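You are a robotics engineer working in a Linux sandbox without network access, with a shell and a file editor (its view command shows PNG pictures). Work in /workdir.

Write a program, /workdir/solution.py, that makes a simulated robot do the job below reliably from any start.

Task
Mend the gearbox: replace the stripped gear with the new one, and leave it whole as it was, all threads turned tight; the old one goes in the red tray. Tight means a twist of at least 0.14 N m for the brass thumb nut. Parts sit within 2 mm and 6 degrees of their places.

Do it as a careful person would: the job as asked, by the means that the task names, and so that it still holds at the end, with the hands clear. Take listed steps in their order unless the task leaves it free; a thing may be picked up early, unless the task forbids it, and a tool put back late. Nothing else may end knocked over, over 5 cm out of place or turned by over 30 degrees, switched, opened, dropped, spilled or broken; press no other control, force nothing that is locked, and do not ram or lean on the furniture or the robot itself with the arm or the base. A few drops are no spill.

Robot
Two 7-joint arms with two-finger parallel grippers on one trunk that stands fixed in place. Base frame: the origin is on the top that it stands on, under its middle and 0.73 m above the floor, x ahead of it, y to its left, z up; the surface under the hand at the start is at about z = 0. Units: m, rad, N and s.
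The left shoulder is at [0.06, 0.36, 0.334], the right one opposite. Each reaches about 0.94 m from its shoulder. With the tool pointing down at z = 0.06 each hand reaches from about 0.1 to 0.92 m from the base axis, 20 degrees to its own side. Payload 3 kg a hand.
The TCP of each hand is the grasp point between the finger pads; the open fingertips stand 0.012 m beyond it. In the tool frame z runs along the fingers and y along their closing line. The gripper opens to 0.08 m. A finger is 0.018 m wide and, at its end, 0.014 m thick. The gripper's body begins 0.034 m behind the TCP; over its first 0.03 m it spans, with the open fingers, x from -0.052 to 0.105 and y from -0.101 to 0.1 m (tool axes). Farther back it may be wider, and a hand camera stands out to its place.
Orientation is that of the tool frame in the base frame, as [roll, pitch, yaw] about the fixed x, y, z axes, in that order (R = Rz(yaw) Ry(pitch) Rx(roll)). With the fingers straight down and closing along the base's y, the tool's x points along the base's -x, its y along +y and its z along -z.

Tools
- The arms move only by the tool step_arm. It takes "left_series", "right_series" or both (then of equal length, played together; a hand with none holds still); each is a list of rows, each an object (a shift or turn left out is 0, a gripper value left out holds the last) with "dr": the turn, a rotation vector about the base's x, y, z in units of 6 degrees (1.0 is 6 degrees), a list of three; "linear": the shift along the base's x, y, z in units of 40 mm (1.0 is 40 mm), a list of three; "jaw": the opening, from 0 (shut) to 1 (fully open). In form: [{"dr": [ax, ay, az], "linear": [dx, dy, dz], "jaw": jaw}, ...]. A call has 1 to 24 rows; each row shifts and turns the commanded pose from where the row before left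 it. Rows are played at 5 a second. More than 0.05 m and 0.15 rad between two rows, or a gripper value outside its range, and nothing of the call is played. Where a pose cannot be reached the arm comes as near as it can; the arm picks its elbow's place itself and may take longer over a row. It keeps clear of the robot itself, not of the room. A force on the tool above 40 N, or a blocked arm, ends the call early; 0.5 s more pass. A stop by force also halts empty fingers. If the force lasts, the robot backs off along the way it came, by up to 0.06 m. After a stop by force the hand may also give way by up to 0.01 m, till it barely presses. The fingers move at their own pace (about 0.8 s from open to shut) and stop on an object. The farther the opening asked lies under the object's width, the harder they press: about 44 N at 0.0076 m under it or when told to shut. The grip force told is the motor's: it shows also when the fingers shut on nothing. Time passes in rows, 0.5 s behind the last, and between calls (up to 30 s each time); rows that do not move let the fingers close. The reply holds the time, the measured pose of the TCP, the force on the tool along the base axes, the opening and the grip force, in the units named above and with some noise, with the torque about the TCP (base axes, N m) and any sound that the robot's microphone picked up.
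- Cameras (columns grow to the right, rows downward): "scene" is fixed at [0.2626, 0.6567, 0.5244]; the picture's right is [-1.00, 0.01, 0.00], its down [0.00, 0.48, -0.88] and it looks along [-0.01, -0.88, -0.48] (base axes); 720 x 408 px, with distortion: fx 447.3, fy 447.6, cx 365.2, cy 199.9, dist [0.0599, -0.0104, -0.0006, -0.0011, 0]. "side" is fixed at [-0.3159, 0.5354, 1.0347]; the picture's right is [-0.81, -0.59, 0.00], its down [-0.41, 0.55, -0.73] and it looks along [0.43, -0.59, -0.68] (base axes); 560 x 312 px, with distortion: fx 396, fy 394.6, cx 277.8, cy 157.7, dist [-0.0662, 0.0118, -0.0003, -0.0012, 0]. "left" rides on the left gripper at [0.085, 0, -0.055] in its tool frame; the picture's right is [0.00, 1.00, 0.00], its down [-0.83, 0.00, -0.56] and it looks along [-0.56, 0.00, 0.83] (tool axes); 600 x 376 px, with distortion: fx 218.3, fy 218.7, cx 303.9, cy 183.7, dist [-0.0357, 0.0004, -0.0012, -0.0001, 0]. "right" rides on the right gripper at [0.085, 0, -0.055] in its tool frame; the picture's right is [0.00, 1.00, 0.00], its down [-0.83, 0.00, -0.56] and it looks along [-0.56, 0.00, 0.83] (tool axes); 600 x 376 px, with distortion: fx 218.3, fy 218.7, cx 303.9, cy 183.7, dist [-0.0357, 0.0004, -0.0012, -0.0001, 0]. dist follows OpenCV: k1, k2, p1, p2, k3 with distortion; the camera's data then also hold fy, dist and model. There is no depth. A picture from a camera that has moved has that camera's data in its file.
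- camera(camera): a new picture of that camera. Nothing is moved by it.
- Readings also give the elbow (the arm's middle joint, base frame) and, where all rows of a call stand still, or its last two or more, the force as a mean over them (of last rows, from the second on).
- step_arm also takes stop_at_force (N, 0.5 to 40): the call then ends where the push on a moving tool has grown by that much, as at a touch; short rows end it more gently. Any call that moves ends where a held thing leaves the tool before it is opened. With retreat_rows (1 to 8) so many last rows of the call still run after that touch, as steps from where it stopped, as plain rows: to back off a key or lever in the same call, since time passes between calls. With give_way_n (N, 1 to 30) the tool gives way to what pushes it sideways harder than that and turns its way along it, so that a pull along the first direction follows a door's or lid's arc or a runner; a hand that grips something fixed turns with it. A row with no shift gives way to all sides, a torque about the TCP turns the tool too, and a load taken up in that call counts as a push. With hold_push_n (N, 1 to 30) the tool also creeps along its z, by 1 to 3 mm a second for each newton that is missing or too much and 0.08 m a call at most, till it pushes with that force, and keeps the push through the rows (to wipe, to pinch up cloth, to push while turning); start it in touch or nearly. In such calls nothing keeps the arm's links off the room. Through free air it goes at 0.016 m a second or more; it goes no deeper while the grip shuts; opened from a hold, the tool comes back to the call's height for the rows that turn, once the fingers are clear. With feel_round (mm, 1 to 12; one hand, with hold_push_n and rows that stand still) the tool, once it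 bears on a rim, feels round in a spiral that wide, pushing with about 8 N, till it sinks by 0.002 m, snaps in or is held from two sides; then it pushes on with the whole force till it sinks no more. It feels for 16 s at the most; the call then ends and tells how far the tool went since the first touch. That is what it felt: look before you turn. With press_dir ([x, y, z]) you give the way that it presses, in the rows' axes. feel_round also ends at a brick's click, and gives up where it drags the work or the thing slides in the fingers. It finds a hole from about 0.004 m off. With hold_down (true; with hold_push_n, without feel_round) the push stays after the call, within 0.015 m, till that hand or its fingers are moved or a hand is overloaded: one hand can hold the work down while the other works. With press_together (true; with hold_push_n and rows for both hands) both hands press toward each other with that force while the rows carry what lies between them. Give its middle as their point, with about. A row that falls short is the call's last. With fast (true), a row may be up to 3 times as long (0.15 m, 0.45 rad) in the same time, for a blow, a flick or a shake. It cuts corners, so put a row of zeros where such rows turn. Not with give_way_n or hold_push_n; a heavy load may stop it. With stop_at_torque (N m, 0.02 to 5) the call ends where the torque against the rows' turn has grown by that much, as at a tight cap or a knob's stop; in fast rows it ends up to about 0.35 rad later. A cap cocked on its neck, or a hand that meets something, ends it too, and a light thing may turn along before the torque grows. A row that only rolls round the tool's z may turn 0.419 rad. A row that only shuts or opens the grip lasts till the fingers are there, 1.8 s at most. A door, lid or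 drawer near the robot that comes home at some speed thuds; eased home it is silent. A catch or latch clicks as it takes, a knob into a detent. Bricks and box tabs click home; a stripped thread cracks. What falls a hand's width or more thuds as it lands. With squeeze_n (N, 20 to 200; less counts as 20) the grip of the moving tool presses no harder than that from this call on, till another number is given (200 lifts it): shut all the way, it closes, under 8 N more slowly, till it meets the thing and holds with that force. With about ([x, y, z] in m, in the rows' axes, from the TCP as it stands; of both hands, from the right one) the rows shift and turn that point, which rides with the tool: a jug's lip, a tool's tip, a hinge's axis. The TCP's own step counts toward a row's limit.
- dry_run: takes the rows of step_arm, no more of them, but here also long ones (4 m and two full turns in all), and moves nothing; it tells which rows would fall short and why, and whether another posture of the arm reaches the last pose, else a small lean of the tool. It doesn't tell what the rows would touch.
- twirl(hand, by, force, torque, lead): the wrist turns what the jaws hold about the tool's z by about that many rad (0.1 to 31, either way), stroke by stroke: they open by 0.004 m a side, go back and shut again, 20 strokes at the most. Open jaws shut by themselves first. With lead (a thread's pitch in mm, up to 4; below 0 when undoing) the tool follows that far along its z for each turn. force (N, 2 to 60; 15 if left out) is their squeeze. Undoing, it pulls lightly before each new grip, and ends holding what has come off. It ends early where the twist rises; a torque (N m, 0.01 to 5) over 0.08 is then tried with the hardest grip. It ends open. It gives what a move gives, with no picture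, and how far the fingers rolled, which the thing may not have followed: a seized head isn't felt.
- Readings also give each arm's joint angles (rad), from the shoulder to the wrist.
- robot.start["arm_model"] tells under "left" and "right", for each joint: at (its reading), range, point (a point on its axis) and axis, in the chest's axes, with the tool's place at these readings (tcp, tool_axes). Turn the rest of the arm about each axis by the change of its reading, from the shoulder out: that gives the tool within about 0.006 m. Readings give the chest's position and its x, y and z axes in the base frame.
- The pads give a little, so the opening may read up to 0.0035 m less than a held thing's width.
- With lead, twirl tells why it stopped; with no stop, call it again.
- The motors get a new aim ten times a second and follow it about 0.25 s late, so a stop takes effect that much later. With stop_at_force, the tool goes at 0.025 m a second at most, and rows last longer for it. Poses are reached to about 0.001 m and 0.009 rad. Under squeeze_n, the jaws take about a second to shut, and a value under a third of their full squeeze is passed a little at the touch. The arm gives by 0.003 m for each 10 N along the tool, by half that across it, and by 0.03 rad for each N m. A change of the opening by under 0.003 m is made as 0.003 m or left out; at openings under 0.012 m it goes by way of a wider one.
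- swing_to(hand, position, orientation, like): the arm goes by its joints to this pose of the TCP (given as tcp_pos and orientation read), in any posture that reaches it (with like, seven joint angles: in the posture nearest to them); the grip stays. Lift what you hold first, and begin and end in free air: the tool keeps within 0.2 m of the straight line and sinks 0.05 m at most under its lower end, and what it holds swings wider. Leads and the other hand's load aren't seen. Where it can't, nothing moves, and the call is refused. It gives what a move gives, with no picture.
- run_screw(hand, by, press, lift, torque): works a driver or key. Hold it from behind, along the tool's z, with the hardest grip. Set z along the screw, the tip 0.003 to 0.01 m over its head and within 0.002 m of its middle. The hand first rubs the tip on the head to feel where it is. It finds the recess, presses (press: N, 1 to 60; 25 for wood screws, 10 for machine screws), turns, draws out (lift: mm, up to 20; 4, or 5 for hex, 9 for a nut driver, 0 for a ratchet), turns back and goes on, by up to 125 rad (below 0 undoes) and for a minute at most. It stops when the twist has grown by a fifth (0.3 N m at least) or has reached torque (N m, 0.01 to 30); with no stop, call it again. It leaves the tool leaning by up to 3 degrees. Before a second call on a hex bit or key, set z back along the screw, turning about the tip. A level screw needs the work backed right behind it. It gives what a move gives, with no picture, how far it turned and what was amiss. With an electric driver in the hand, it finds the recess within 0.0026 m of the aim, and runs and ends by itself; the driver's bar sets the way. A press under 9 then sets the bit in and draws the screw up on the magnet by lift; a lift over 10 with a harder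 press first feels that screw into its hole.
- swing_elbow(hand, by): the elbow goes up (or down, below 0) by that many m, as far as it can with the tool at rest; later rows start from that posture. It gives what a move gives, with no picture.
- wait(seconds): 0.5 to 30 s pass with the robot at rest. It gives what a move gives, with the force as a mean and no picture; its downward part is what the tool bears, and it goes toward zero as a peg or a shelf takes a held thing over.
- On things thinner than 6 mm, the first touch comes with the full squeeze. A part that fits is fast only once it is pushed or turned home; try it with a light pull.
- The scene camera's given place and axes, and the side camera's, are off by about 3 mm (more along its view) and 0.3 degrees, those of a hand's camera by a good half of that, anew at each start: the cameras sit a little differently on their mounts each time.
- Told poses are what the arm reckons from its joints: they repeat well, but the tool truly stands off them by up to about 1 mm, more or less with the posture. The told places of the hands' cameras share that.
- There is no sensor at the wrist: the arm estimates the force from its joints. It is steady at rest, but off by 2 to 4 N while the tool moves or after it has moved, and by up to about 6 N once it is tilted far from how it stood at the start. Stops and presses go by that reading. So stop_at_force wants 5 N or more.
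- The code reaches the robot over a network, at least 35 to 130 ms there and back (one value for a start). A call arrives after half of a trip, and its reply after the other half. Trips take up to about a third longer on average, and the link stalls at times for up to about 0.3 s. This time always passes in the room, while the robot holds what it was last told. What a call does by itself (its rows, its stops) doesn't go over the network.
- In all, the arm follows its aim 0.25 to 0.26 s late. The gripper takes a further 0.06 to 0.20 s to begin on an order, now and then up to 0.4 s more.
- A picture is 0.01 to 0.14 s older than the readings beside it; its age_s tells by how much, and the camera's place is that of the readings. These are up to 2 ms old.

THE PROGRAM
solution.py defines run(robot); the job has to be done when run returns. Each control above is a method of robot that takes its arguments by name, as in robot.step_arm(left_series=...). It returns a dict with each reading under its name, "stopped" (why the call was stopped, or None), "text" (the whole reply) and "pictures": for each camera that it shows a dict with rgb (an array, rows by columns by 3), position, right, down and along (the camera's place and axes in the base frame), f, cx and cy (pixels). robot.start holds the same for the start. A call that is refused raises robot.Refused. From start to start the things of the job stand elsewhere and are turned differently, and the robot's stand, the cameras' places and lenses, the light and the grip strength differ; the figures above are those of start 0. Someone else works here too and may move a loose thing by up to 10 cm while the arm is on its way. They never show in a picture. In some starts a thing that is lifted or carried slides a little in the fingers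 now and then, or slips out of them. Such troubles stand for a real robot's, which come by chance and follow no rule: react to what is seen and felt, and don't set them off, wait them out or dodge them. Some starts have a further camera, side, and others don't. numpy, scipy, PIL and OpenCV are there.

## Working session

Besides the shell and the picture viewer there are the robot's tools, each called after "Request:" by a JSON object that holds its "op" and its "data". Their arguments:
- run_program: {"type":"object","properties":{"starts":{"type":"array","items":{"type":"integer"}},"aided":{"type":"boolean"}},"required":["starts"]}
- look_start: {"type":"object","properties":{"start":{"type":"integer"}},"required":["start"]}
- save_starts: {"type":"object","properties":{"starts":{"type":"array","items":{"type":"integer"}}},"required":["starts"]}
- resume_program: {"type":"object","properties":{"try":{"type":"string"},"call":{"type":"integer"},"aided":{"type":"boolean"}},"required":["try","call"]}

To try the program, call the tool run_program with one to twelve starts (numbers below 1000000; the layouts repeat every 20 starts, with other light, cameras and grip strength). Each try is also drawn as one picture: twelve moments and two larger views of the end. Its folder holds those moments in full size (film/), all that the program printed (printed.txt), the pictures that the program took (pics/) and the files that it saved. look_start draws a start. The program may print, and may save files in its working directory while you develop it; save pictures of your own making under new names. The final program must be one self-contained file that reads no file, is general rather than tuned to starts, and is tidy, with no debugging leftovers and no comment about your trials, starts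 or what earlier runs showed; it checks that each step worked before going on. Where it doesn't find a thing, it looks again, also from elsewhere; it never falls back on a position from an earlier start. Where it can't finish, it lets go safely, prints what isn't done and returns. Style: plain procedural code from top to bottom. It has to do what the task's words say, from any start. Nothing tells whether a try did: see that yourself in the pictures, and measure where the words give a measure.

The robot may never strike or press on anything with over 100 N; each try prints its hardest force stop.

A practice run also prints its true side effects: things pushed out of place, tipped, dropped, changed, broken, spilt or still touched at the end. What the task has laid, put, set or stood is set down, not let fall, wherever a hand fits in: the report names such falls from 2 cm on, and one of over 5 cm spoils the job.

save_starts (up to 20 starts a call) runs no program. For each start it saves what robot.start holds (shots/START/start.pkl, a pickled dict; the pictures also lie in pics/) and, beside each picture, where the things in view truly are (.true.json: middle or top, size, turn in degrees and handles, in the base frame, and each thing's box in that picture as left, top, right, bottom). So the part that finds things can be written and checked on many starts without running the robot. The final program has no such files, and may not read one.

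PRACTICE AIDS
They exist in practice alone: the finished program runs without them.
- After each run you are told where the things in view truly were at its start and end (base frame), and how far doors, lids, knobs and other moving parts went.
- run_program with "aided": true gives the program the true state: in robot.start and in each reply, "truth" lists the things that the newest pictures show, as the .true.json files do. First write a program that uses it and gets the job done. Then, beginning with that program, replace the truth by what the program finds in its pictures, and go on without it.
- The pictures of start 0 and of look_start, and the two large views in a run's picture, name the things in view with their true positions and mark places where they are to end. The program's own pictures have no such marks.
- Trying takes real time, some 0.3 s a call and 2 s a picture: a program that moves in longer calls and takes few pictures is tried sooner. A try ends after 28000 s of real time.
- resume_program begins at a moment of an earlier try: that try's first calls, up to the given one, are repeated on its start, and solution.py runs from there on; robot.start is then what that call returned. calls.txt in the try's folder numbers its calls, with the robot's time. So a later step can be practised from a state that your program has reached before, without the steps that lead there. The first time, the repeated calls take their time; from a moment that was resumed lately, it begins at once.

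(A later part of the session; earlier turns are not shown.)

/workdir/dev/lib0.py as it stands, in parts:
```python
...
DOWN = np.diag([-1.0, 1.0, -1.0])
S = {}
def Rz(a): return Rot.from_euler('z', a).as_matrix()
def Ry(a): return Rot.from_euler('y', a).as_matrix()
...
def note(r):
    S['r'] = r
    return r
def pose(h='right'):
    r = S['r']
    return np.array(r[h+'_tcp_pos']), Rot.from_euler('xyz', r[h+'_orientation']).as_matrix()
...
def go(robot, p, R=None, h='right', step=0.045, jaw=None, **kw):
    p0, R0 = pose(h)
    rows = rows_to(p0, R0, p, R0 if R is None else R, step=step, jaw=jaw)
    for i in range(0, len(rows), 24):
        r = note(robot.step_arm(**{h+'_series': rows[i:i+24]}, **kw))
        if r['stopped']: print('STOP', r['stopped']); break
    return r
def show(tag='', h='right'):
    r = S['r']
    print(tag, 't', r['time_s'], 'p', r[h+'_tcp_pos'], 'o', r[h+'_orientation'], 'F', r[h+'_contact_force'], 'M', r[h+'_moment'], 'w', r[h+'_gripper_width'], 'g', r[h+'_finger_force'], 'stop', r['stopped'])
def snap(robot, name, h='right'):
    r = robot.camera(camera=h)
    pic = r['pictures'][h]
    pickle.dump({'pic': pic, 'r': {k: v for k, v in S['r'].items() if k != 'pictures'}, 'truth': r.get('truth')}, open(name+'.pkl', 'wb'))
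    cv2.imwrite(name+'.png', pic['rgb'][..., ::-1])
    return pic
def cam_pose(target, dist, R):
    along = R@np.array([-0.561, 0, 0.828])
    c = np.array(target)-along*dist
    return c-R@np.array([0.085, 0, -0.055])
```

View /tmp/a.png

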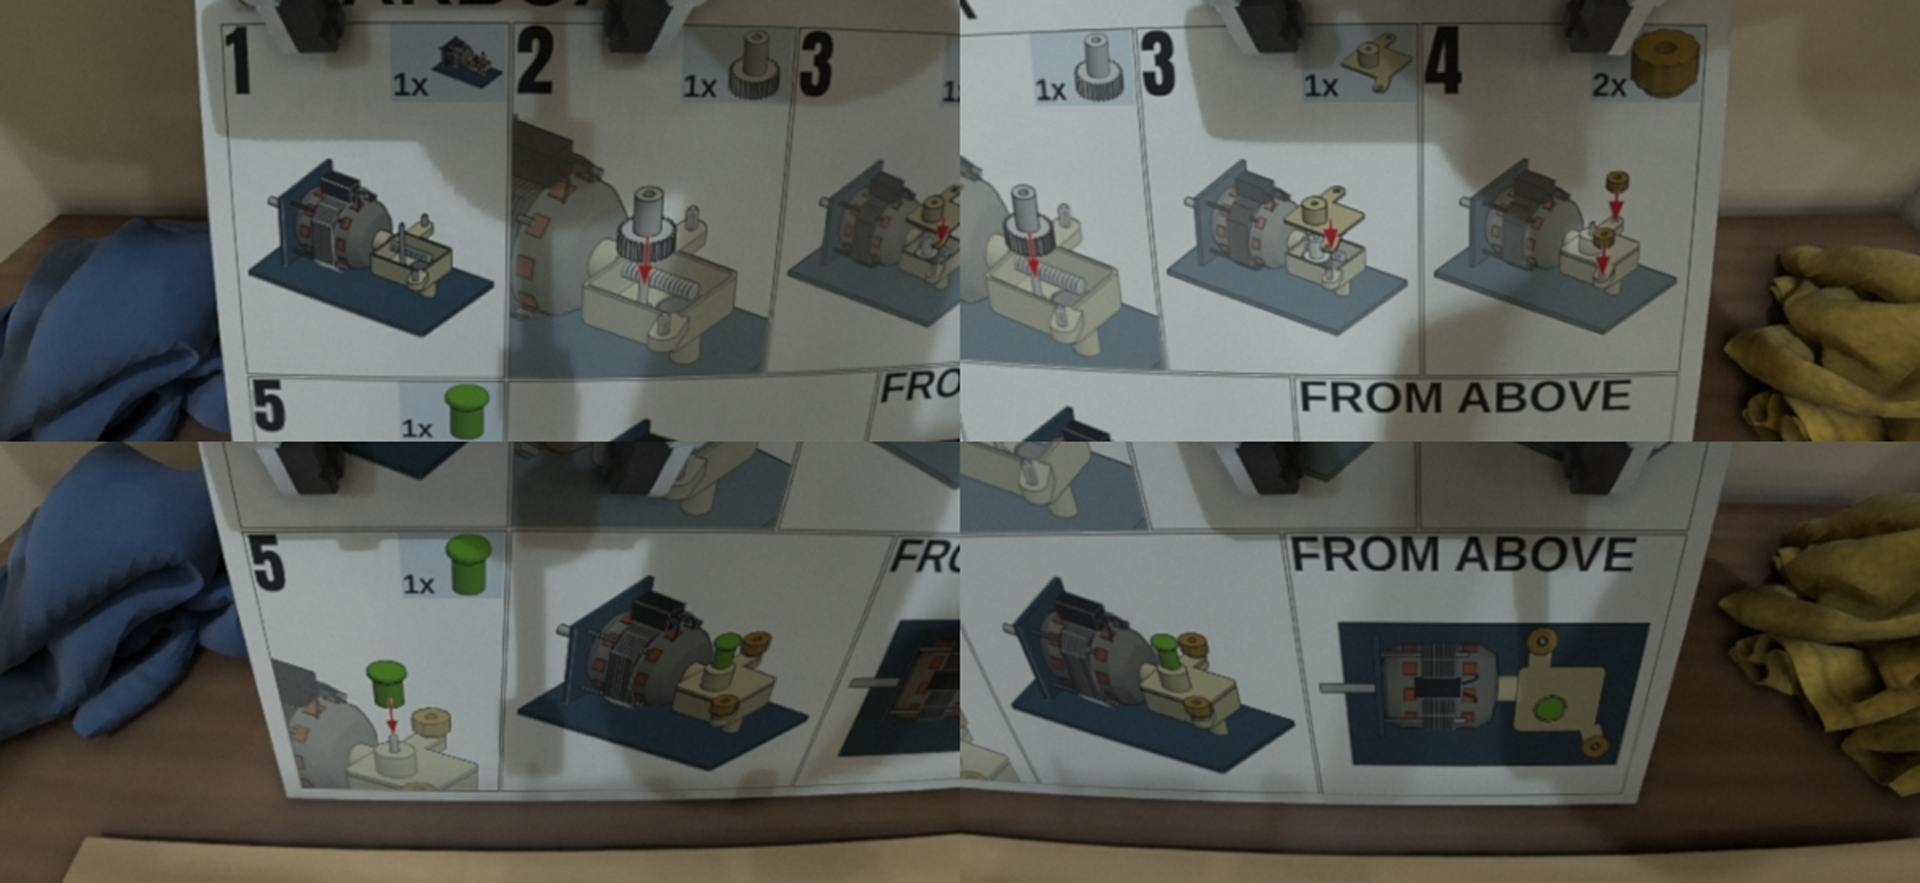

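View /tmp/b.png

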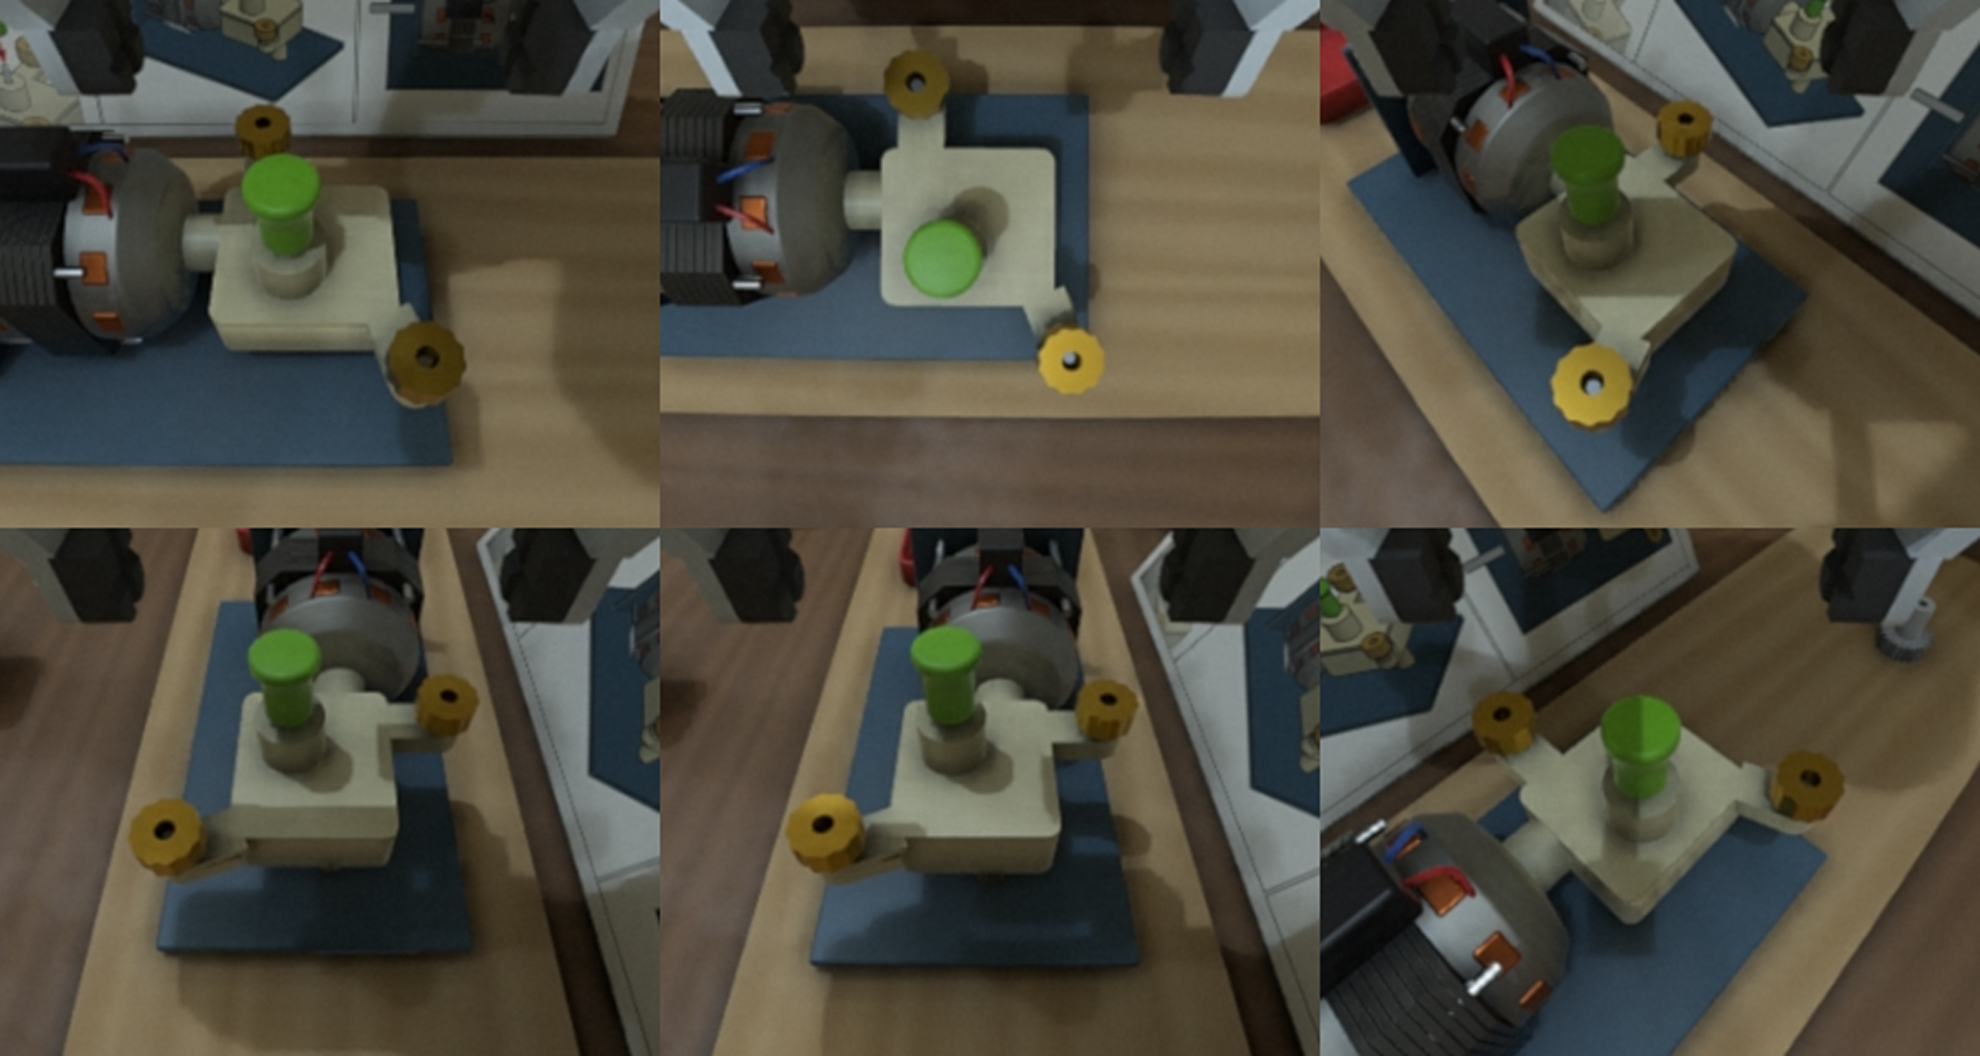

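```bash
cd /workdir; cat > dev/e2.py <<'E'
def tr(name):
    return [t for t in S['r'].get('truth', []) if name in t['name']]
def jaw(robot, w, h='right', **kw):
    return note(robot.step_arm(**{h+'_series': [{'jaw': w/0.08}]}, **kw))
def extra(r):
    print('   TEXT', [l for l in r['text'].split('\n') if not l.startswith(('left_', 'right_', 'chest', 'time_s'))])
def run(robot):
    note(robot.start)
    r = go(robot, [0.40, 0.45, 0.40], DOWN, h='left')
    R = Rz(np.pi/2)@DOWN
    go(robot, [0.3, -0.2, 0.25], R)
    K = np.array([0.253, -0.103])
    go(robot, [*K, 0.14], R, jaw=0.5); show('above'); snap(robot, 'k0')
    go(robot, [*K, 0.108], R, step=0.01); show('at'); snap(robot, 'k1')
    extra(jaw(robot, 0, squeeze_n=40)); show('grip'); snap(robot, 'k2')
    for i in range(8):
        r = note(robot.step_arm(right_series=[{'linear': [0, 0, 0.05]}])); show('pull'); extra(r)
    go(robot, [*K, 0.15], R, step=0.01); show('up'); snap(robot, 'k3')
    print(robot.camera(camera='right')['truth'])
    go(robot, [0.33, -0.23, 0.15], R)
    go(robot, [0.33, -0.23, 0.04], R, step=0.02); show()
    r = go(robot, [0.33, -0.23, 0.02], R, step=0.002, stop_at_force=5); show('down'); extra(r)
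    jaw(robot, 0.04); show('open'); snap(robot, 'k4')
    go(robot, [0.33, -0.23, 0.14], R)
    go(robot, [*K, 0.14], R); snap(robot, 'k5')
    N = np.array([0.217, -0.143])
    go(robot, [*N, 0.12], R); snap(robot, 'n0')
    go(robot, [*N, 0.084], R, step=0.01); show('at nut'); snap(robot, 'n1')
    jaw(robot, 0); show('grip'); snap(robot, 'n2')
    r = note(robot.twirl(hand='right', by=-3, force=30, lead=-1.0)); show('twirl'); extra(r); snap(robot, 'n3')
    print([t for t in robot.camera(camera='right')['truth'] if 'nut' in t['name']])
E
cat dev/lib0.py dev/e2.py > solution.py
```

```text
(no output)
```

Request:
{"op": "run_program", "data": {"starts": [0], "aided": true}}

```text
start 0: the program ran to its end; ended at 54 s after 36 calls; force stops 0; side effects: none; picture: runs/004_start0/film.png
truly, at the start (base frame, m): gear middle [0.239, -0.315, 0.025], turned 171.0 degrees; gearbox lid middle [0.263, -0.114, 0.076], turned -90.0 degrees; brass thumb nut middle [0.309, -0.091, 0.076], turned -90.0 degrees; brass thumb nut middle [0.217, -0.143, 0.076], turned -90.0 degrees; swing knob middle [0.253, -0.103, 0.104], turned -90.0 degrees; scrap top [0.263, 0.152, 0.013], turned -90.0 degrees; gearbox leaflet middle [0.476, -0.083, 0.133], turned -90.0 degrees; yellow t-shirt middle [0.479, -0.503, 0.035], its own corners (two of the hem, then the upper outer ends) [[0.56, -0.507, 0.002], [0.484, -0.526, 0.001], [0.463, -0.405, 0.001], [0.54, -0.576, 0.003]], the middle of its top edge [0.388, -0.45, 0.002], 17% lying open; motor on its stand middle [0.26, -0.049, 0.061], turned -90.0 degrees
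truly, at the end (base frame, m): gear middle [0.239, -0.315, 0.025], turned 171.0 degrees; gearbox lid middle [0.263, -0.114, 0.077], turned -90.0 degrees; brass thumb nut middle [0.309, -0.091, 0.076], turned -90.0 degrees; brass thumb nut middle [0.217, -0.143, 0.076], turned 60.0 degrees; swing knob middle [0.329, -0.231, 0.022], turned -89.0 degrees; scrap top [0.263, 0.152, 0.013], turned -90.0 degrees; repair board middle [0.263, -0.108, 0.005], turned -90.0 degrees; motor on its stand middle [0.26, -0.049, 0.061], turned -90.0 degrees; gearbox leaflet middle [0.487, -0.081, 0.133], turned -88.0 degrees; red tray middle [0.263, 0.152, 0.02], turned -90.0 degrees; blue shorts middle [0.502, 0.283, 0.033], its own corners (two of the hem, then the upper outer ends) [[0.554, 0.274, 0.001], [0.549, 0.391, 0.001], [0.441, 0.406, 0.003], [0.414, 0.256, 0.003]], the middle of its top edge [0.485, 0.361, 0.001], 18% lying open; yellow t-shirt middle [0.479, -0.503, 0.035], its own corners (two of the hem, then the upper outer ends) [[0.56, -0.507, 0.002], [0.484, -0.526, 0.001], [0.463, -0.405, 0.001], [0.54, -0.576, 0.003]], the middle of its top edge [0.388, -0.45, 0.002], 17% lying open
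ilt': 0, 'foot_top_z': [0.009, 0.112]}, {'name': 'repair board', 'centre': [0.263, -0.108, 0.005], 'size': [0.66, 0.19, 0.009], 'yaw': -90.0, 'tilt': 0, 'foot_top_z': [0.0, 0.009]}, {'name': 'gearbox leaflet', 'centre': [0.476, -0.083, 0.133], 'size': [0.42, 0.193, 0.265], 'yaw': -90.0, 'tilt': 0, 'foot_top_z': [0.0, 0.265]}, {'name': 'red tray', 'centre': [0.263, 0.152, 0.02], 'size': [0.1, 0.12, 0.022], 'yaw': -90.0, 'tilt': 0, 'foot_top_z': [0.009, 0.031]}, {'name': 'blue shorts', 'centre': [0.502, 0.283, 0.033], 'corners': [[0.384, 0.345, 0.01], [0.467, 0.162, 0.001], [0.623, 0.309, 0.001], [0.517, 0.417, 0.007]], 'top_z': 0.123, 'own_corners': [[0.554, 0.274, 0.001], [0.549, 0.391, 0.001], [0.441, 0.406, 0.003], [0.414, 0.256, 0.003]], 'lies_open': 0.18, 'neck': [0.485, 0.361, 0.001]}]
 t 21.7 p [0.3297, -0.2294, 0.0401] o [-3.138, 0.0, -1.571] F [-0.3, 0.0, 2.1] M [0.01, -0.17, 0.07] w 0.0204 g 43.9 stop None
STOP stopped in row 10 (right hand): the force on the tool changed by as much as was asked; the commanded pose now lies on the row's line, as far along as the tool got
down t 24.3 p [0.3294, -0.231, 0.0257] o [3.137, 0.0, -1.571] F [-1.1, -1.0, 1.8] M [-0.02, -0.23, 0.0] w 0.0204 g 43.7 stop stopped in row 10 (right hand): the force on the tool changed by as much as was asked; the commanded pose now lies on the row's line, as far along as the tool got
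   TEXT ["right joints allow a turn about the tool's z of: [4.014, -3.491]", "stopped in row 10 (right hand): the force on the tool changed by as much as was asked; the commanded pose now lies on the row's line, as far along as the tool got"]
open t 25.3 p [0.3295, -0.2309, 0.0256] o [3.138, 0.0, -1.571] F [-0.5, 0.0, 0.8] M [-0.07, -0.22, 0.0] w 0.0403 g 0.1 stop None
at nut t 31.3 p [0.2172, -0.1431, 0.0836] o [-3.14, 0.005, -1.567] F [0.0, 0.0, 1.7] M [0.03, -0.1, 0.08] w 0.0403 g 0.0 stop None
grip t 33.0 p [0.2172, -0.1431, 0.0836] o [-3.142, -0.003, -1.567] F [0.4, -0.3, 1.2] M [0.04, -0.06, 0.13] w 0.0211 g 43.7 stop None
twirl t 53.5 p [0.2171, -0.1431, 0.0841] o [-3.138, 0.0, -0.655] F [0.3, -0.6, 1.4] M [0.0, -0.12, -0.15] w 0.0341 g 0.1 stop None
   TEXT ['fingers rolled: -3.002', 'strokes: 3']
[{'name': 'brass thumb nut', 'centre': [0.309, -0.091, 0.076], 'size': [0.022, 0.022, 0.014], 'yaw': -90.0, 'tilt': 0, 'foot_top_z': [0.069, 0.083]}, {'name': 'brass thumb nut', 'centre': [0.217, -0.143, 0.076], 'size': [0.022, 0.022, 0.014], 'yaw': 60.0, 'tilt': 0, 'foot_top_z': [0.069, 0.083]}]
```

```bash
cd /workdir; cat > crop.py <<'E'
import sys,cv2,numpy as np
# usage: crop.py out cols scale x0 y0 x1 y1 files...  (pictures turned by 180 degrees)
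out,cols,sc=sys.argv[1],int(sys.argv[2]),float(sys.argv[3]);x0,y0,x1,y1=map(int,sys.argv[4:8])
ims=[]
for f in sys.argv[8:]:
    i=cv2.rotate(cv2.imread(f),cv2.ROTATE_180)[y0:y1,x0:x1]
    i=cv2.resize(i,None,fx=sc,fy=sc,interpolation=cv2.INTER_CUBIC)
    i=(255*(i/255.)**0.75).astype(np.uint8)
    cv2.putText(i,f.split('/')[-1],(3,12),0,0.45,(0,255,255),1);ims.append(i)
while len(ims)%cols: ims.append(ims[0]*0)
cv2.imwrite(out,np.vstack([np.hstack(ims[k:k+cols]) for k in range(0,len(ims),cols)]))
E
d=$(ls -d runs/*_start* | tail -1); cut -c1-260 $d/printed.txt; python3 crop.py /tmp/a.png 5 1.9 210 50 390 260 $d/k?.png $d/n?.png
```

```text
above t 7.7 p [0.2535, -0.1031, 0.1407] o [3.14, -0.002, -1.571] F [-0.6, 0.2, 0.8] M [-0.05, -0.2, 0.08] w 0.0401 g 0.2 stop None
at t 9.2 p [0.2532, -0.103, 0.1073] o [3.138, 0.002, -1.571] F [1.1, 0.3, 1.9] M [-0.01, 0.0, -0.02] w 0.0401 g 0.1 stop None
   TEXT ["right joints allow a turn about the tool's z of: [3.491, -3.142]"]
grip t 10.5 p [0.2532, -0.103, 0.1074] o [3.138, 0.003, -1.571] F [1.4, 0.2, 2.3] M [0.0, 0.04, -0.04] w 0.0206 g 44.4 stop None
pull t 11.4 p [0.2532, -0.103, 0.1074] o [3.136, 0.003, -1.571] F [2.4, 1.4, -4.0] M [0.01, 0.03, -0.05] w 0.0206 g 44.3 stop None
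   TEXT ["right joints allow a turn about the tool's z of: [3.491, -3.142]"]
pull t 12.2 p [0.2532, -0.1028, 0.1123] o [3.14, 0.003, -1.571] F [-0.7, -0.3, 1.0] M [0.07, -0.07, -0.1] w 0.0204 g 44.3 stop None
   TEXT ["right joints allow a turn about the tool's z of: [3.491, -3.142]", 'heard: pop']
pull t 13.0 p [0.253, -0.1029, 0.1133] o [3.138, 0.002, -1.571] F [-1.4, 0.1, 0.4] M [0.04, -0.13, -0.1] w 0.0204 g 44.0 stop None
   TEXT ["right joints allow a turn about the tool's z of: [3.491, -3.142]"]
pull t 13.8 p [0.2531, -0.1029, 0.1152] o [3.138, 0.002, -1.571] F [-0.6, -0.1, -0.3] M [0.1, -0.08, -0.2] w 0.0204 g 43.8 stop None
   TEXT ["right joints allow a turn about the tool's z of: [3.491, -3.142]"]
pull t 14.5 p [0.2532, -0.1028, 0.1174] o [3.138, 0.003, -1.571] F [-0.5, 0.7, 0.1] M [0.03, -0.13, -0.23] w 0.0204 g 43.7 stop None
   TEXT ["right joints allow a turn about the tool's z of: [3.491, -3.142]"]
pull t 15.3 p [0.2532, -0.103, 0.119] o [3.138, 0.002, -1.571] F [-0.3, -0.2, 0.8] M [0.11, -0.23, -0.29] w 0.0204 g 44.0 stop None
   TEXT ["right joints allow a turn about the tool's z of: [3.491, -3.142]"]
pull t 16.1 p [0.253, -0.1029, 0.1212] o [3.138, 0.002, -1.571] F [-0.2, -1.1, 1.3] M [0.2, -0.2, -0.29] w 0.0204 g 44.2 stop None
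   TEXT ["right joints allow a turn about the tool's z of: [3.491, -3.142]"]
pull t 16.9 p [0.2531, -0.103, 0.1232] o [3.138, 0.003, -1.571] F [0.5, -0.4, 0.4] M [0.1, -0.15, -0.16] w 0.0204 g 43.9 stop None
   TEXT ["right joints allow a turn about the tool's z of: [3.491, -3.142]"]
up t 18.1 p [0.2528, -0.1036, 0.15] o [3.138, 0.002, -1.571] F [0.5, 0.7, 0.8] M [-0.04, -0.09, -0.02] w 0.0204 g 44.0 stop None
[{'name': 'gear', 'centre': [0.239, -0.315, 0.025], 'size': [0.027, 0.027, 0.032], 'yaw': 171.0, 'tilt': 0, 'foot_top_z': [0.009, 0.041]}, {'name': 'gearbox lid', 'centre': [0.263, -0.114, 0.076], 'size': [0.074, 0.108, 0.021], 'yaw': -90.0, 'tilt': 0, 'foot_t
 t 21.7 p [0.3297, -0.2294, 0.0401] o [-3.138, 0.0, -1.571] F [-0.3, 0.0, 2.1] M [0.01, -0.17, 0.07] w 0.0204 g 43.9 stop None
STOP stopped in row 10 (right hand): the force on the tool changed by as much as was asked; the commanded pose now lies on the row's line, as far along as the tool got
down t 24.3 p [0.3294, -0.231, 0.0257] o [3.137, 0.0, -1.571] F [-1.1, -1.0, 1.8] M [-0.02, -0.23, 0.0] w 0.0204 g 43.7 stop stopped in row 10 (right hand): the force on the tool changed by as much as was asked; the commanded pose now lies on the row's line, a
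   TEXT ["right joints allow a turn about the tool's z of: [4.014, -3.491]", "stopped in row 10 (right hand): the force on the tool changed by as much as was asked; the commanded pose now lies on the row's line, as far along as the tool got"]
open t 25.3 p [0.3295, -0.2309, 0.0256] o [3.138, 0.0, -1.571] F [-0.5, 0.0, 0.8] M [-0.07, -0.22, 0.0] w 0.0403 g 0.1 stop None
at nut t 31.3 p [0.2172, -0.1431, 0.0836] o [-3.14, 0.005, -1.567] F [0.0, 0.0, 1.7] M [0.03, -0.1, 0.08] w 0.0403 g 0.0 stop None
grip t 33.0 p [0.2172, -0.1431, 0.0836] o [-3.142, -0.003, -1.567] F [0.4, -0.3, 1.2] M [0.04, -0.06, 0.13] w 0.0211 g 43.7 stop None
twirl t 53.5 p [0.2171, -0.1431, 0.0841] o [-3.138, 0.0, -0.655] F [0.3, -0.6, 1.4] M [0.0, -0.12, -0.15] w 0.0341 g 0.1 stop None
   TEXT ['fingers rolled: -3.002', 'strokes: 3']
[{'name': 'brass thumb nut', 'centre': [0.309, -0.091, 0.076], 'size': [0.022, 0.022, 0.014], 'yaw': -90.0, 'tilt': 0, 'foot_top_z': [0.069, 0.083]}, {'name': 'brass thumb nut', 'centre': [0.217, -0.143, 0.076], 'size': [0.022, 0.022, 0.014], 'yaw': 60.0, 'til
```

View /tmp/a.png

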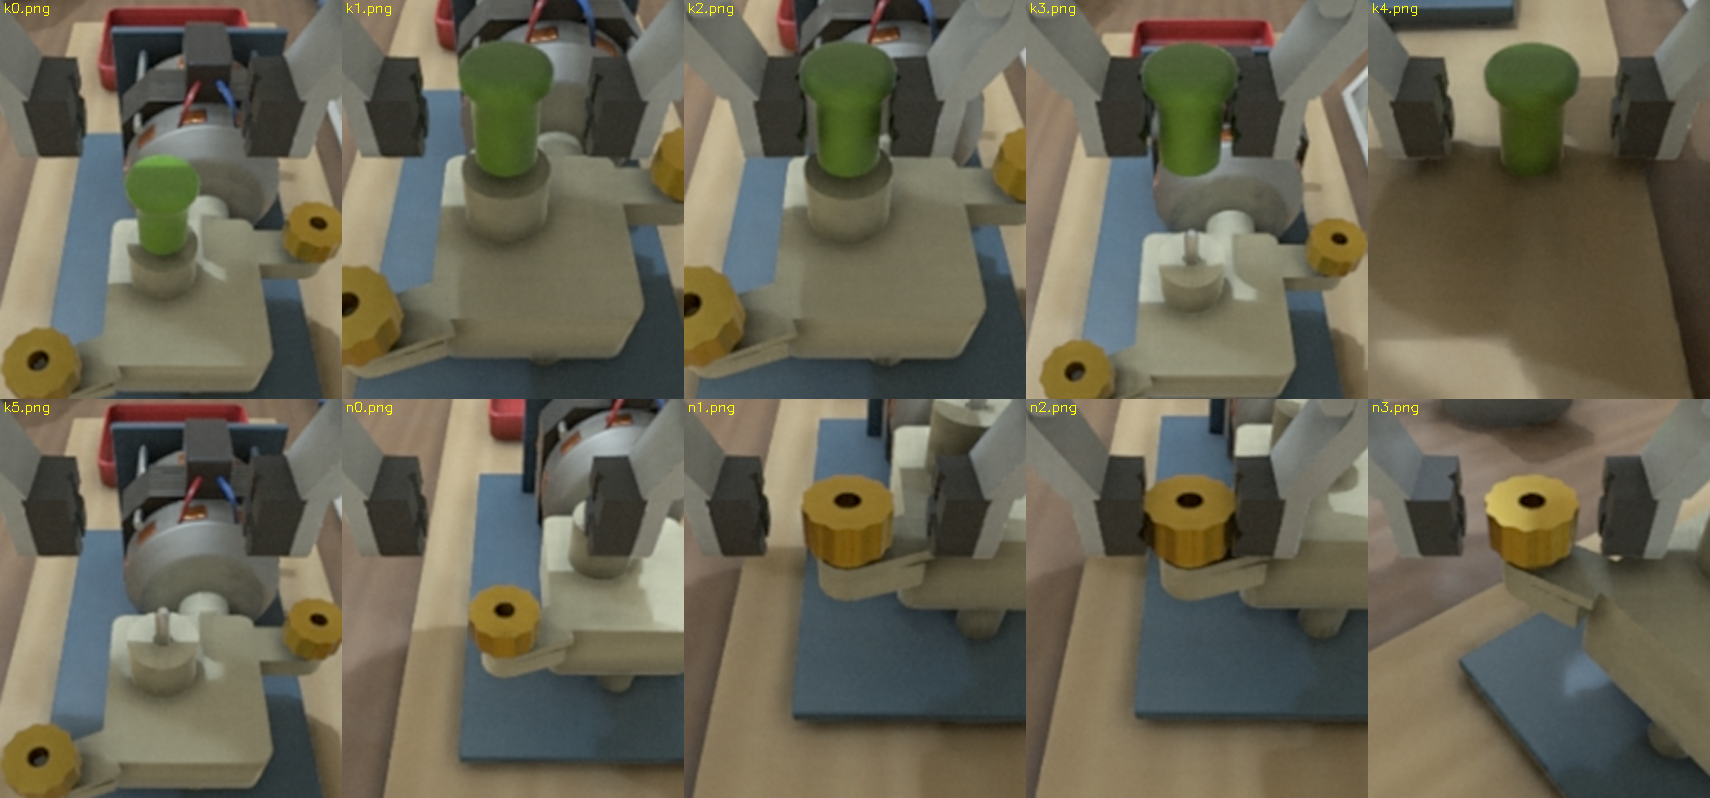

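```bash
cd /workdir; cat >> dev/lib0.py <<'E'
def jaw(robot, w, h='right', **kw):
    return note(robot.step_arm(**{h+'_series': [{'jaw': w/0.08}]}, **kw))
def extra(r):
    x = [l for l in r['text'].split('\n') if not l.startswith(('left', 'right', 'chest', 'time_s'))]
    if x: print('   TEXT', x)
def tru(name):
    print('   TRUE', [(t['name'], t.get('centre'), t.get('yaw'), t.get('tilt'), t.get('foot_top_z')) for t in S['r'].get('truth', []) if name in t['name']])
def show(tag='', h='right'):
    r = S['r']
    print(tag, 't', r['time_s'], 'p', r[h+'_tcp_pos'], 'o', r[h+'_orientation'], 'F', r[h+'_contact_force'], 'Mz', r[h+'_moment'][2], 'w', r[h+'_gripper_width'], 'g', r[h+'_finger_force'], 'STOP' if r['stopped'] else '')
E
sed -i "s/if r\['stopped'\]: print('STOP', r\['stopped'\]); break/if r['stopped']: break/" dev/lib0.py
cat > dev/e3.py <<'E'
import time
def run(robot):
    note(robot.start)
    r = go(robot, [0.40, 0.45, 0.40], DOWN, h='left')
    R = Rz(np.pi/2)@DOWN
    go(robot, [0.3, -0.2, 0.25], R)
    K = np.array([0.253, -0.103])
    def put(xy, z, R=R):
        go(robot, [*xy, 0.14], R)
        go(robot, [*xy, z+0.008], R, step=0.02)
        go(robot, [*xy, z-0.01], R, step=0.002, stop_at_force=5); show('down')
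        jaw(robot, 0.04)
        go(robot, [*xy, 0.14], R)
    go(robot, [*K, 0.14], R, jaw=0.5)
    go(robot, [*K, 0.108], R, step=0.01)
    jaw(robot, 0, squeeze_n=40)
    go(robot, [*K, 0.14], R, step=0.004)
    put([0.295, -0.37], 0.026)
    for k, (N, P) in enumerate([([0.217, -0.143], [0.30, -0.31]), ([0.309, -0.091], [0.30, -0.26])]):
        go(robot, [*N, 0.14], R)
        go(robot, [*N, 0.084], R, step=0.01); show('at nut')
        for i in range(4):
            r = note(robot.twirl(hand='right', by=-31, force=30, lead=-1.0)); show('twirl'); extra(r); tru('nut'); snap(robot, f'n{k}{i}')
            if r['right_finger_force'] > 5: break
        p, Rn = pose()
        go(robot, [*N, 0.12], Rn, step=0.005); show('up')
        go(robot, [*N, 0.12], R); snap(robot, f'n{k}9'); tru('nut')
        put(P, 0.024)
    go(robot, [*K, 0.14], R); snap(robot, 'l0')
    go(robot, [*K, 0.087], R, step=0.01); snap(robot, 'l1')
    jaw(robot, 0, squeeze_n=40); show('lid')
    go(robot, [*K, 0.125], R, step=0.004); show('lid up'); snap(robot, 'l2'); tru('gear')
    put([0.22, -0.22], 0.03)
    go(robot, [*K, 0.14], R); snap(robot, 'l3'); tru('gear')
    g = [0.263, -0.114, 0.06]
    for k, (yaw, tilt) in enumerate([(1.57, 0.595), (1.57, 0), (0, 0), (0.8, -0.3), (2.4, 0)]):
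        Rv = Rz(yaw)@Ry(tilt)@DOWN
        go(robot, cam_pose(g, 0.16, Rv), Rv)
        snap(robot, f'box{k}')
E
cat dev/lib0.py dev/e3.py > solution.py
```

```text
(no output)
```

Request:
{"op": "run_program", "data": {"starts": [0], "aided": true}}

```text
start 0: the program ran to its end; ended at 349 s after 80 calls; force stops 1, the hardest at 41 N; side effects: gb motor was pushed out of place; picture: runs/005_start0/film.png
truly, at the start (base frame, m): gear middle [0.239, -0.315, 0.025], turned 171.0 degrees; gearbox lid middle [0.263, -0.114, 0.076], turned -90.0 degrees; brass thumb nut middle [0.309, -0.091, 0.076], turned -90.0 degrees; brass thumb nut middle [0.217, -0.143, 0.076], turned -90.0 degrees; swing knob middle [0.253, -0.103, 0.104], turned -90.0 degrees; scrap top [0.263, 0.152, 0.013], turned -90.0 degrees; gearbox leaflet middle [0.476, -0.083, 0.133], turned -90.0 degrees; yellow t-shirt middle [0.479, -0.503, 0.035], its own corners (two of the hem, then the upper outer ends) [[0.56, -0.507, 0.002], [0.484, -0.526, 0.001], [0.463, -0.405, 0.001], [0.54, -0.576, 0.003]], the middle of its top edge [0.388, -0.45, 0.002], 17% lying open; motor on its stand middle [0.26, -0.049, 0.061], turned -90.0 degrees
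truly, at the end (base frame, m): gear middle [0.239, -0.315, 0.025], turned 171.0 degrees; gearbox lid middle [0.252, -0.181, 0.088], turned -88.0 degrees; brass thumb nut middle [0.302, -0.218, 0.016], turned -125.0 degrees; brass thumb nut middle [0.207, -0.211, 0.09], turned -88.0 degrees; swing knob middle [0.311, -0.276, 0.018], turned -98.0 degrees; scrap top [0.263, 0.152, 0.013], turned -90.0 degrees; motor on its stand middle [0.248, -0.117, 0.067], turned -88.0 degrees; repair board middle [0.263, -0.108, 0.005], turned -90.0 degrees; gearbox leaflet middle [0.476, -0.083, 0.133], turned -90.0 degrees; red tray middle [0.263, 0.152, 0.02], turned -90.0 degrees; blue shorts middle [0.502, 0.283, 0.033], its own corners (two of the hem, then the upper outer ends) [[0.554, 0.274, 0.001], [0.549, 0.391, 0.001], [0.441, 0.406, 0.003], [0.414, 0.256, 0.003]], the middle of its top edge [0.485, 0.361, 0.001], 18% lying open
0.9] Mz 0.0 w 0.0 g 2.4 
   TRUE [('brass thumb nut', [0.309, -0.091, 0.076], -90.0, 0, [0.069, 0.083]), ('brass thumb nut', [0.217, -0.143, 0.076], -90.0, 0, [0.069, 0.083])]
down t 66.2 p [0.2831, -0.2605, 0.0463] o [3.135, -0.012, -1.569] F [0.2, 0.5, 1.8] Mz -0.05 w 0.0 g 2.9 STOP
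at nut t 71.8 p [0.3093, -0.0914, 0.0834] o [-3.141, 0.003, -1.576] F [-0.2, 0.1, 1.5] Mz 0.03 w 0.0401 g 0.1 
twirl t 141.5 p [0.3091, -0.0911, 0.085] o [3.138, 0.002, 0.698] F [0.8, 0.0, 1.0] Mz 0.02 w 0.0338 g 0.1 
   TEXT ['fingers rolled: -8.919', 'strokes: 8']
   TRUE [('brass thumb nut', [0.309, -0.091, 0.077], 63.0, 0, [0.07, 0.084]), ('brass thumb nut', [0.217, -0.143, 0.076], -90.0, 0, [0.069, 0.083])]
twirl t 213.5 p [0.3065, -0.0932, 0.0871] o [3.138, -0.005, 0.726] F [0.4, 0.2, 0.3] Mz -0.1 w 0.0317 g 0.0 
   TEXT ['fingers rolled: -15.708', 'strokes: 6']
   TRUE [('brass thumb nut', [0.307, -0.093, 0.08], -116.0, 0, [0.073, 0.087]), ('brass thumb nut', [0.213, -0.143, 0.076], -91.0, 0, [0.069, 0.083])]
twirl t 283.9 p [0.3002, -0.1007, 0.0976] o [3.135, -0.002, 0.92] F [0.9, -0.1, 0.1] Mz -0.26 w 0.0209 g 28.3 STOP
   TEXT ['fingers rolled: -15.882', 'strokes: 7', 'stopped: it has come off its thread and is still held']
   TRUE [('brass thumb nut', [0.299, -0.101, 0.09], 17.0, 1, [0.083, 0.097]), ('brass thumb nut', [0.205, -0.145, 0.076], -94.0, 0, [0.069, 0.083])]
up t 285.8 p [0.3088, -0.0913, 0.1205] o [3.135, -0.002, 0.92] F [-0.3, -0.6, 0.5] Mz -0.07 w 0.0206 g 42.5 
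   TRUE [('brass thumb nut', [0.309, -0.09, 0.113], -125.0, 1, [0.106, 0.12]), ('brass thumb nut', [0.205, -0.145, 0.076], -94.0, 0, [0.069, 0.083])]
down t 307.2 p [0.3024, -0.2183, 0.1339] o [3.14, 0.0, -1.573] F [0.6, -0.2, 0.3] Mz 0.09 w 0.0206 g 43.7 
lid t 313.5 p [0.2503, -0.1039, 0.0985] o [3.14, -0.003, -1.571] F [-10.8, -7.4, 10.7] Mz -0.06 w 0.0048 g 44.1 
lid up t 315.5 p [0.2567, -0.1024, 0.1202] o [-3.14, 0.003, -1.573] F [2.0, 4.6, -18.2] Mz 0.01 w 0.0048 g 44.2 
   TRUE [('gear', [0.239, -0.315, 0.025], 171.0, 0, [0.009, 0.041]), ('gearbox lid', [0.267, -0.122, 0.098], -88.0, 8, [0.083, 0.114]), ('gearbox leaflet', [0.476, -0.083, 0.133], -90.0, 0, [0.0, 0.265])]
down t 333.9 p [0.2418, -0.1463, 0.1332] o [3.141, -0.002, -1.572] F [-0.6, -0.4, -13.9] Mz -0.14 w 0.0048 g 43.8 
   TRUE [('gear', [0.239, -0.315, 0.025], 171.0, 0, [0.009, 0.041]), ('gearbox lid', [0.252, -0.181, 0.088], -88.0, 4, [0.075, 0.101]), ('gearbox leaflet', [0.476, -0.083, 0.133], -90.0, 0, [0.0, 0.265])]
```

```bash
cd /workdir; d=$(ls -d runs/*_start* | tail -1); cut -c1-260 $d/printed.txt; python3 crop.py /tmp/a.png 5 1.9 200 50 400 290 $d/n?9.png $d/l?.png $d/box[0-3].png
```

```text
down t 27.5 p [0.2931, -0.2708, 0.0929] o [3.119, -0.011, -1.569] F [0.5, 0.6, 1.3] Mz -0.01 w 0.0204 g 43.7 
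at nut t 31.5 p [0.2834, -0.2471, 0.0942] o [3.108, -0.01, -1.569] F [0.4, -0.3, 1.7] Mz 0.05 w 0.0403 g 0.1 
twirl t 35.1 p [0.2832, -0.2473, 0.0944] o [3.117, -0.011, -1.569] F [0.4, 0.6, 1.8] Mz -0.01 w 0.0 g 2.5 STOP
   TEXT ['fingers rolled: 0.0', 'strokes: 0', 'stopped: the jaws are shut, and hold nothing']
   TRUE [('brass thumb nut', [0.309, -0.091, 0.076], -90.0, 0, [0.069, 0.083]), ('brass thumb nut', [0.217, -0.143, 0.076], -90.0, 0, [0.069, 0.083])]
twirl t 37.2 p [0.2832, -0.2473, 0.0944] o [3.117, -0.011, -1.569] F [0.5, 0.6, 1.8] Mz -0.02 w 0.0 g 2.0 STOP
   TEXT ['fingers rolled: 0.0', 'strokes: 0', 'stopped: the jaws are shut, and hold nothing']
   TRUE [('brass thumb nut', [0.309, -0.091, 0.076], -90.0, 0, [0.069, 0.083]), ('brass thumb nut', [0.217, -0.143, 0.076], -90.0, 0, [0.069, 0.083])]
twirl t 39.5 p [0.2832, -0.2473, 0.0944] o [3.117, -0.011, -1.569] F [0.5, 0.6, 1.9] Mz -0.02 w 0.0 g 2.4 STOP
   TEXT ['fingers rolled: 0.0', 'strokes: 0', 'stopped: the jaws are shut, and hold nothing']
   TRUE [('brass thumb nut', [0.309, -0.091, 0.076], -90.0, 0, [0.069, 0.083]), ('brass thumb nut', [0.217, -0.143, 0.076], -90.0, 0, [0.069, 0.083])]
twirl t 41.7 p [0.2832, -0.2473, 0.0944] o [3.117, -0.011, -1.569] F [0.5, 0.6, 1.9] Mz -0.02 w 0.0 g 2.0 STOP
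   TEXT ['fingers rolled: 0.0', 'strokes: 0', 'stopped: the jaws are shut, and hold nothing']
   TRUE [('brass thumb nut', [0.309, -0.091, 0.076], -90.0, 0, [0.069, 0.083]), ('brass thumb nut', [0.217, -0.143, 0.076], -90.0, 0, [0.069, 0.083])]
up t 48.2 p [0.2186, -0.1436, 0.1205] o [3.112, -0.014, -1.564] F [0.3, -0.6, 0.9] Mz 0.0 w 0.0 g 2.4 
   TRUE [('brass thumb nut', [0.309, -0.091, 0.076], -90.0, 0, [0.069, 0.083]), ('brass thumb nut', [0.217, -0.143, 0.076], -90.0, 0, [0.069, 0.083])]
down t 66.2 p [0.2831, -0.2605, 0.0463] o [3.135, -0.012, -1.569] F [0.2, 0.5, 1.8] Mz -0.05 w 0.0 g 2.9 STOP
at nut t 71.8 p [0.3093, -0.0914, 0.0834] o [-3.141, 0.003, -1.576] F [-0.2, 0.1, 1.5] Mz 0.03 w 0.0401 g 0.1 
twirl t 141.5 p [0.3091, -0.0911, 0.085] o [3.138, 0.002, 0.698] F [0.8, 0.0, 1.0] Mz 0.02 w 0.0338 g 0.1 
   TEXT ['fingers rolled: -8.919', 'strokes: 8']
   TRUE [('brass thumb nut', [0.309, -0.091, 0.077], 63.0, 0, [0.07, 0.084]), ('brass thumb nut', [0.217, -0.143, 0.076], -90.0, 0, [0.069, 0.083])]
twirl t 213.5 p [0.3065, -0.0932, 0.0871] o [3.138, -0.005, 0.726] F [0.4, 0.2, 0.3] Mz -0.1 w 0.0317 g 0.0 
   TEXT ['fingers rolled: -15.708', 'strokes: 6']
   TRUE [('brass thumb nut', [0.307, -0.093, 0.08], -116.0, 0, [0.073, 0.087]), ('brass thumb nut', [0.213, -0.143, 0.076], -91.0, 0, [0.069, 0.083])]
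twirl t 283.9 p [0.3002, -0.1007, 0.0976] o [3.135, -0.002, 0.92] F [0.9, -0.1, 0.1] Mz -0.26 w 0.0209 g 28.3 STOP
   TEXT ['fingers rolled: -15.882', 'strokes: 7', 'stopped: it has come off its thread and is still held']
   TRUE [('brass thumb nut', [0.299, -0.101, 0.09], 17.0, 1, [0.083, 0.097]), ('brass thumb nut', [0.205, -0.145, 0.076], -94.0, 0, [0.069, 0.083])]
up t 285.8 p [0.3088, -0.0913, 0.1205] o [3.135, -0.002, 0.92] F [-0.3, -0.6, 0.5] Mz -0.07 w 0.0206 g 42.5 
   TRUE [('brass thumb nut', [0.309, -0.09, 0.113], -125.0, 1, [0.106, 0.12]), ('brass thumb nut', [0.205, -0.145, 0.076], -94.0, 0, [0.069, 0.083])]
down t 307.2 p [0.3024, -0.2183, 0.1339] o [3.14, 0.0, -1.573] F [0.6, -0.2, 0.3] Mz 0.09 w 0.0206 g 43.7 
lid t 313.5 p [0.2503, -0.1039, 0.0985] o [3.14, -0.003, -1.571] F [-10.8, -7.4, 10.7] Mz -0.06 w 0.0048 g 44.1 
lid up t 315.5 p [0.2567, -0.1024, 0.1202] o [-3.14, 0.003, -1.573] F [2.0, 4.6, -18.2] Mz 0.01 w 0.0048 g 44.2 
   TRUE [('gear', [0.239, -0.315, 0.025], 171.0, 0, [0.009, 0.041]), ('gearbox lid', [0.267, -0.122, 0.098], -88.0, 8, [0.083, 0.114]), ('gearbox leaflet', [0.476, -0.083, 0.133], -90.0, 0, [0.0, 0.265])]
down t 333.9 p [0.2418, -0.1463, 0.1332] o [3.141, -0.002, -1.572] F [-0.6, -0.4, -13.9] Mz -0.14 w 0.0048 g 43.8 
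   TRUE [('gear', [0.239, -0.315, 0.025], 171.0, 0, [0.009, 0.041]), ('gearbox lid', [0.252, -0.181, 0.088], -88.0, 4, [0.075, 0.101]), ('gearbox leaflet', [0.476, -0.083, 0.133], -90.0, 0, [0.0, 0.265])]
```

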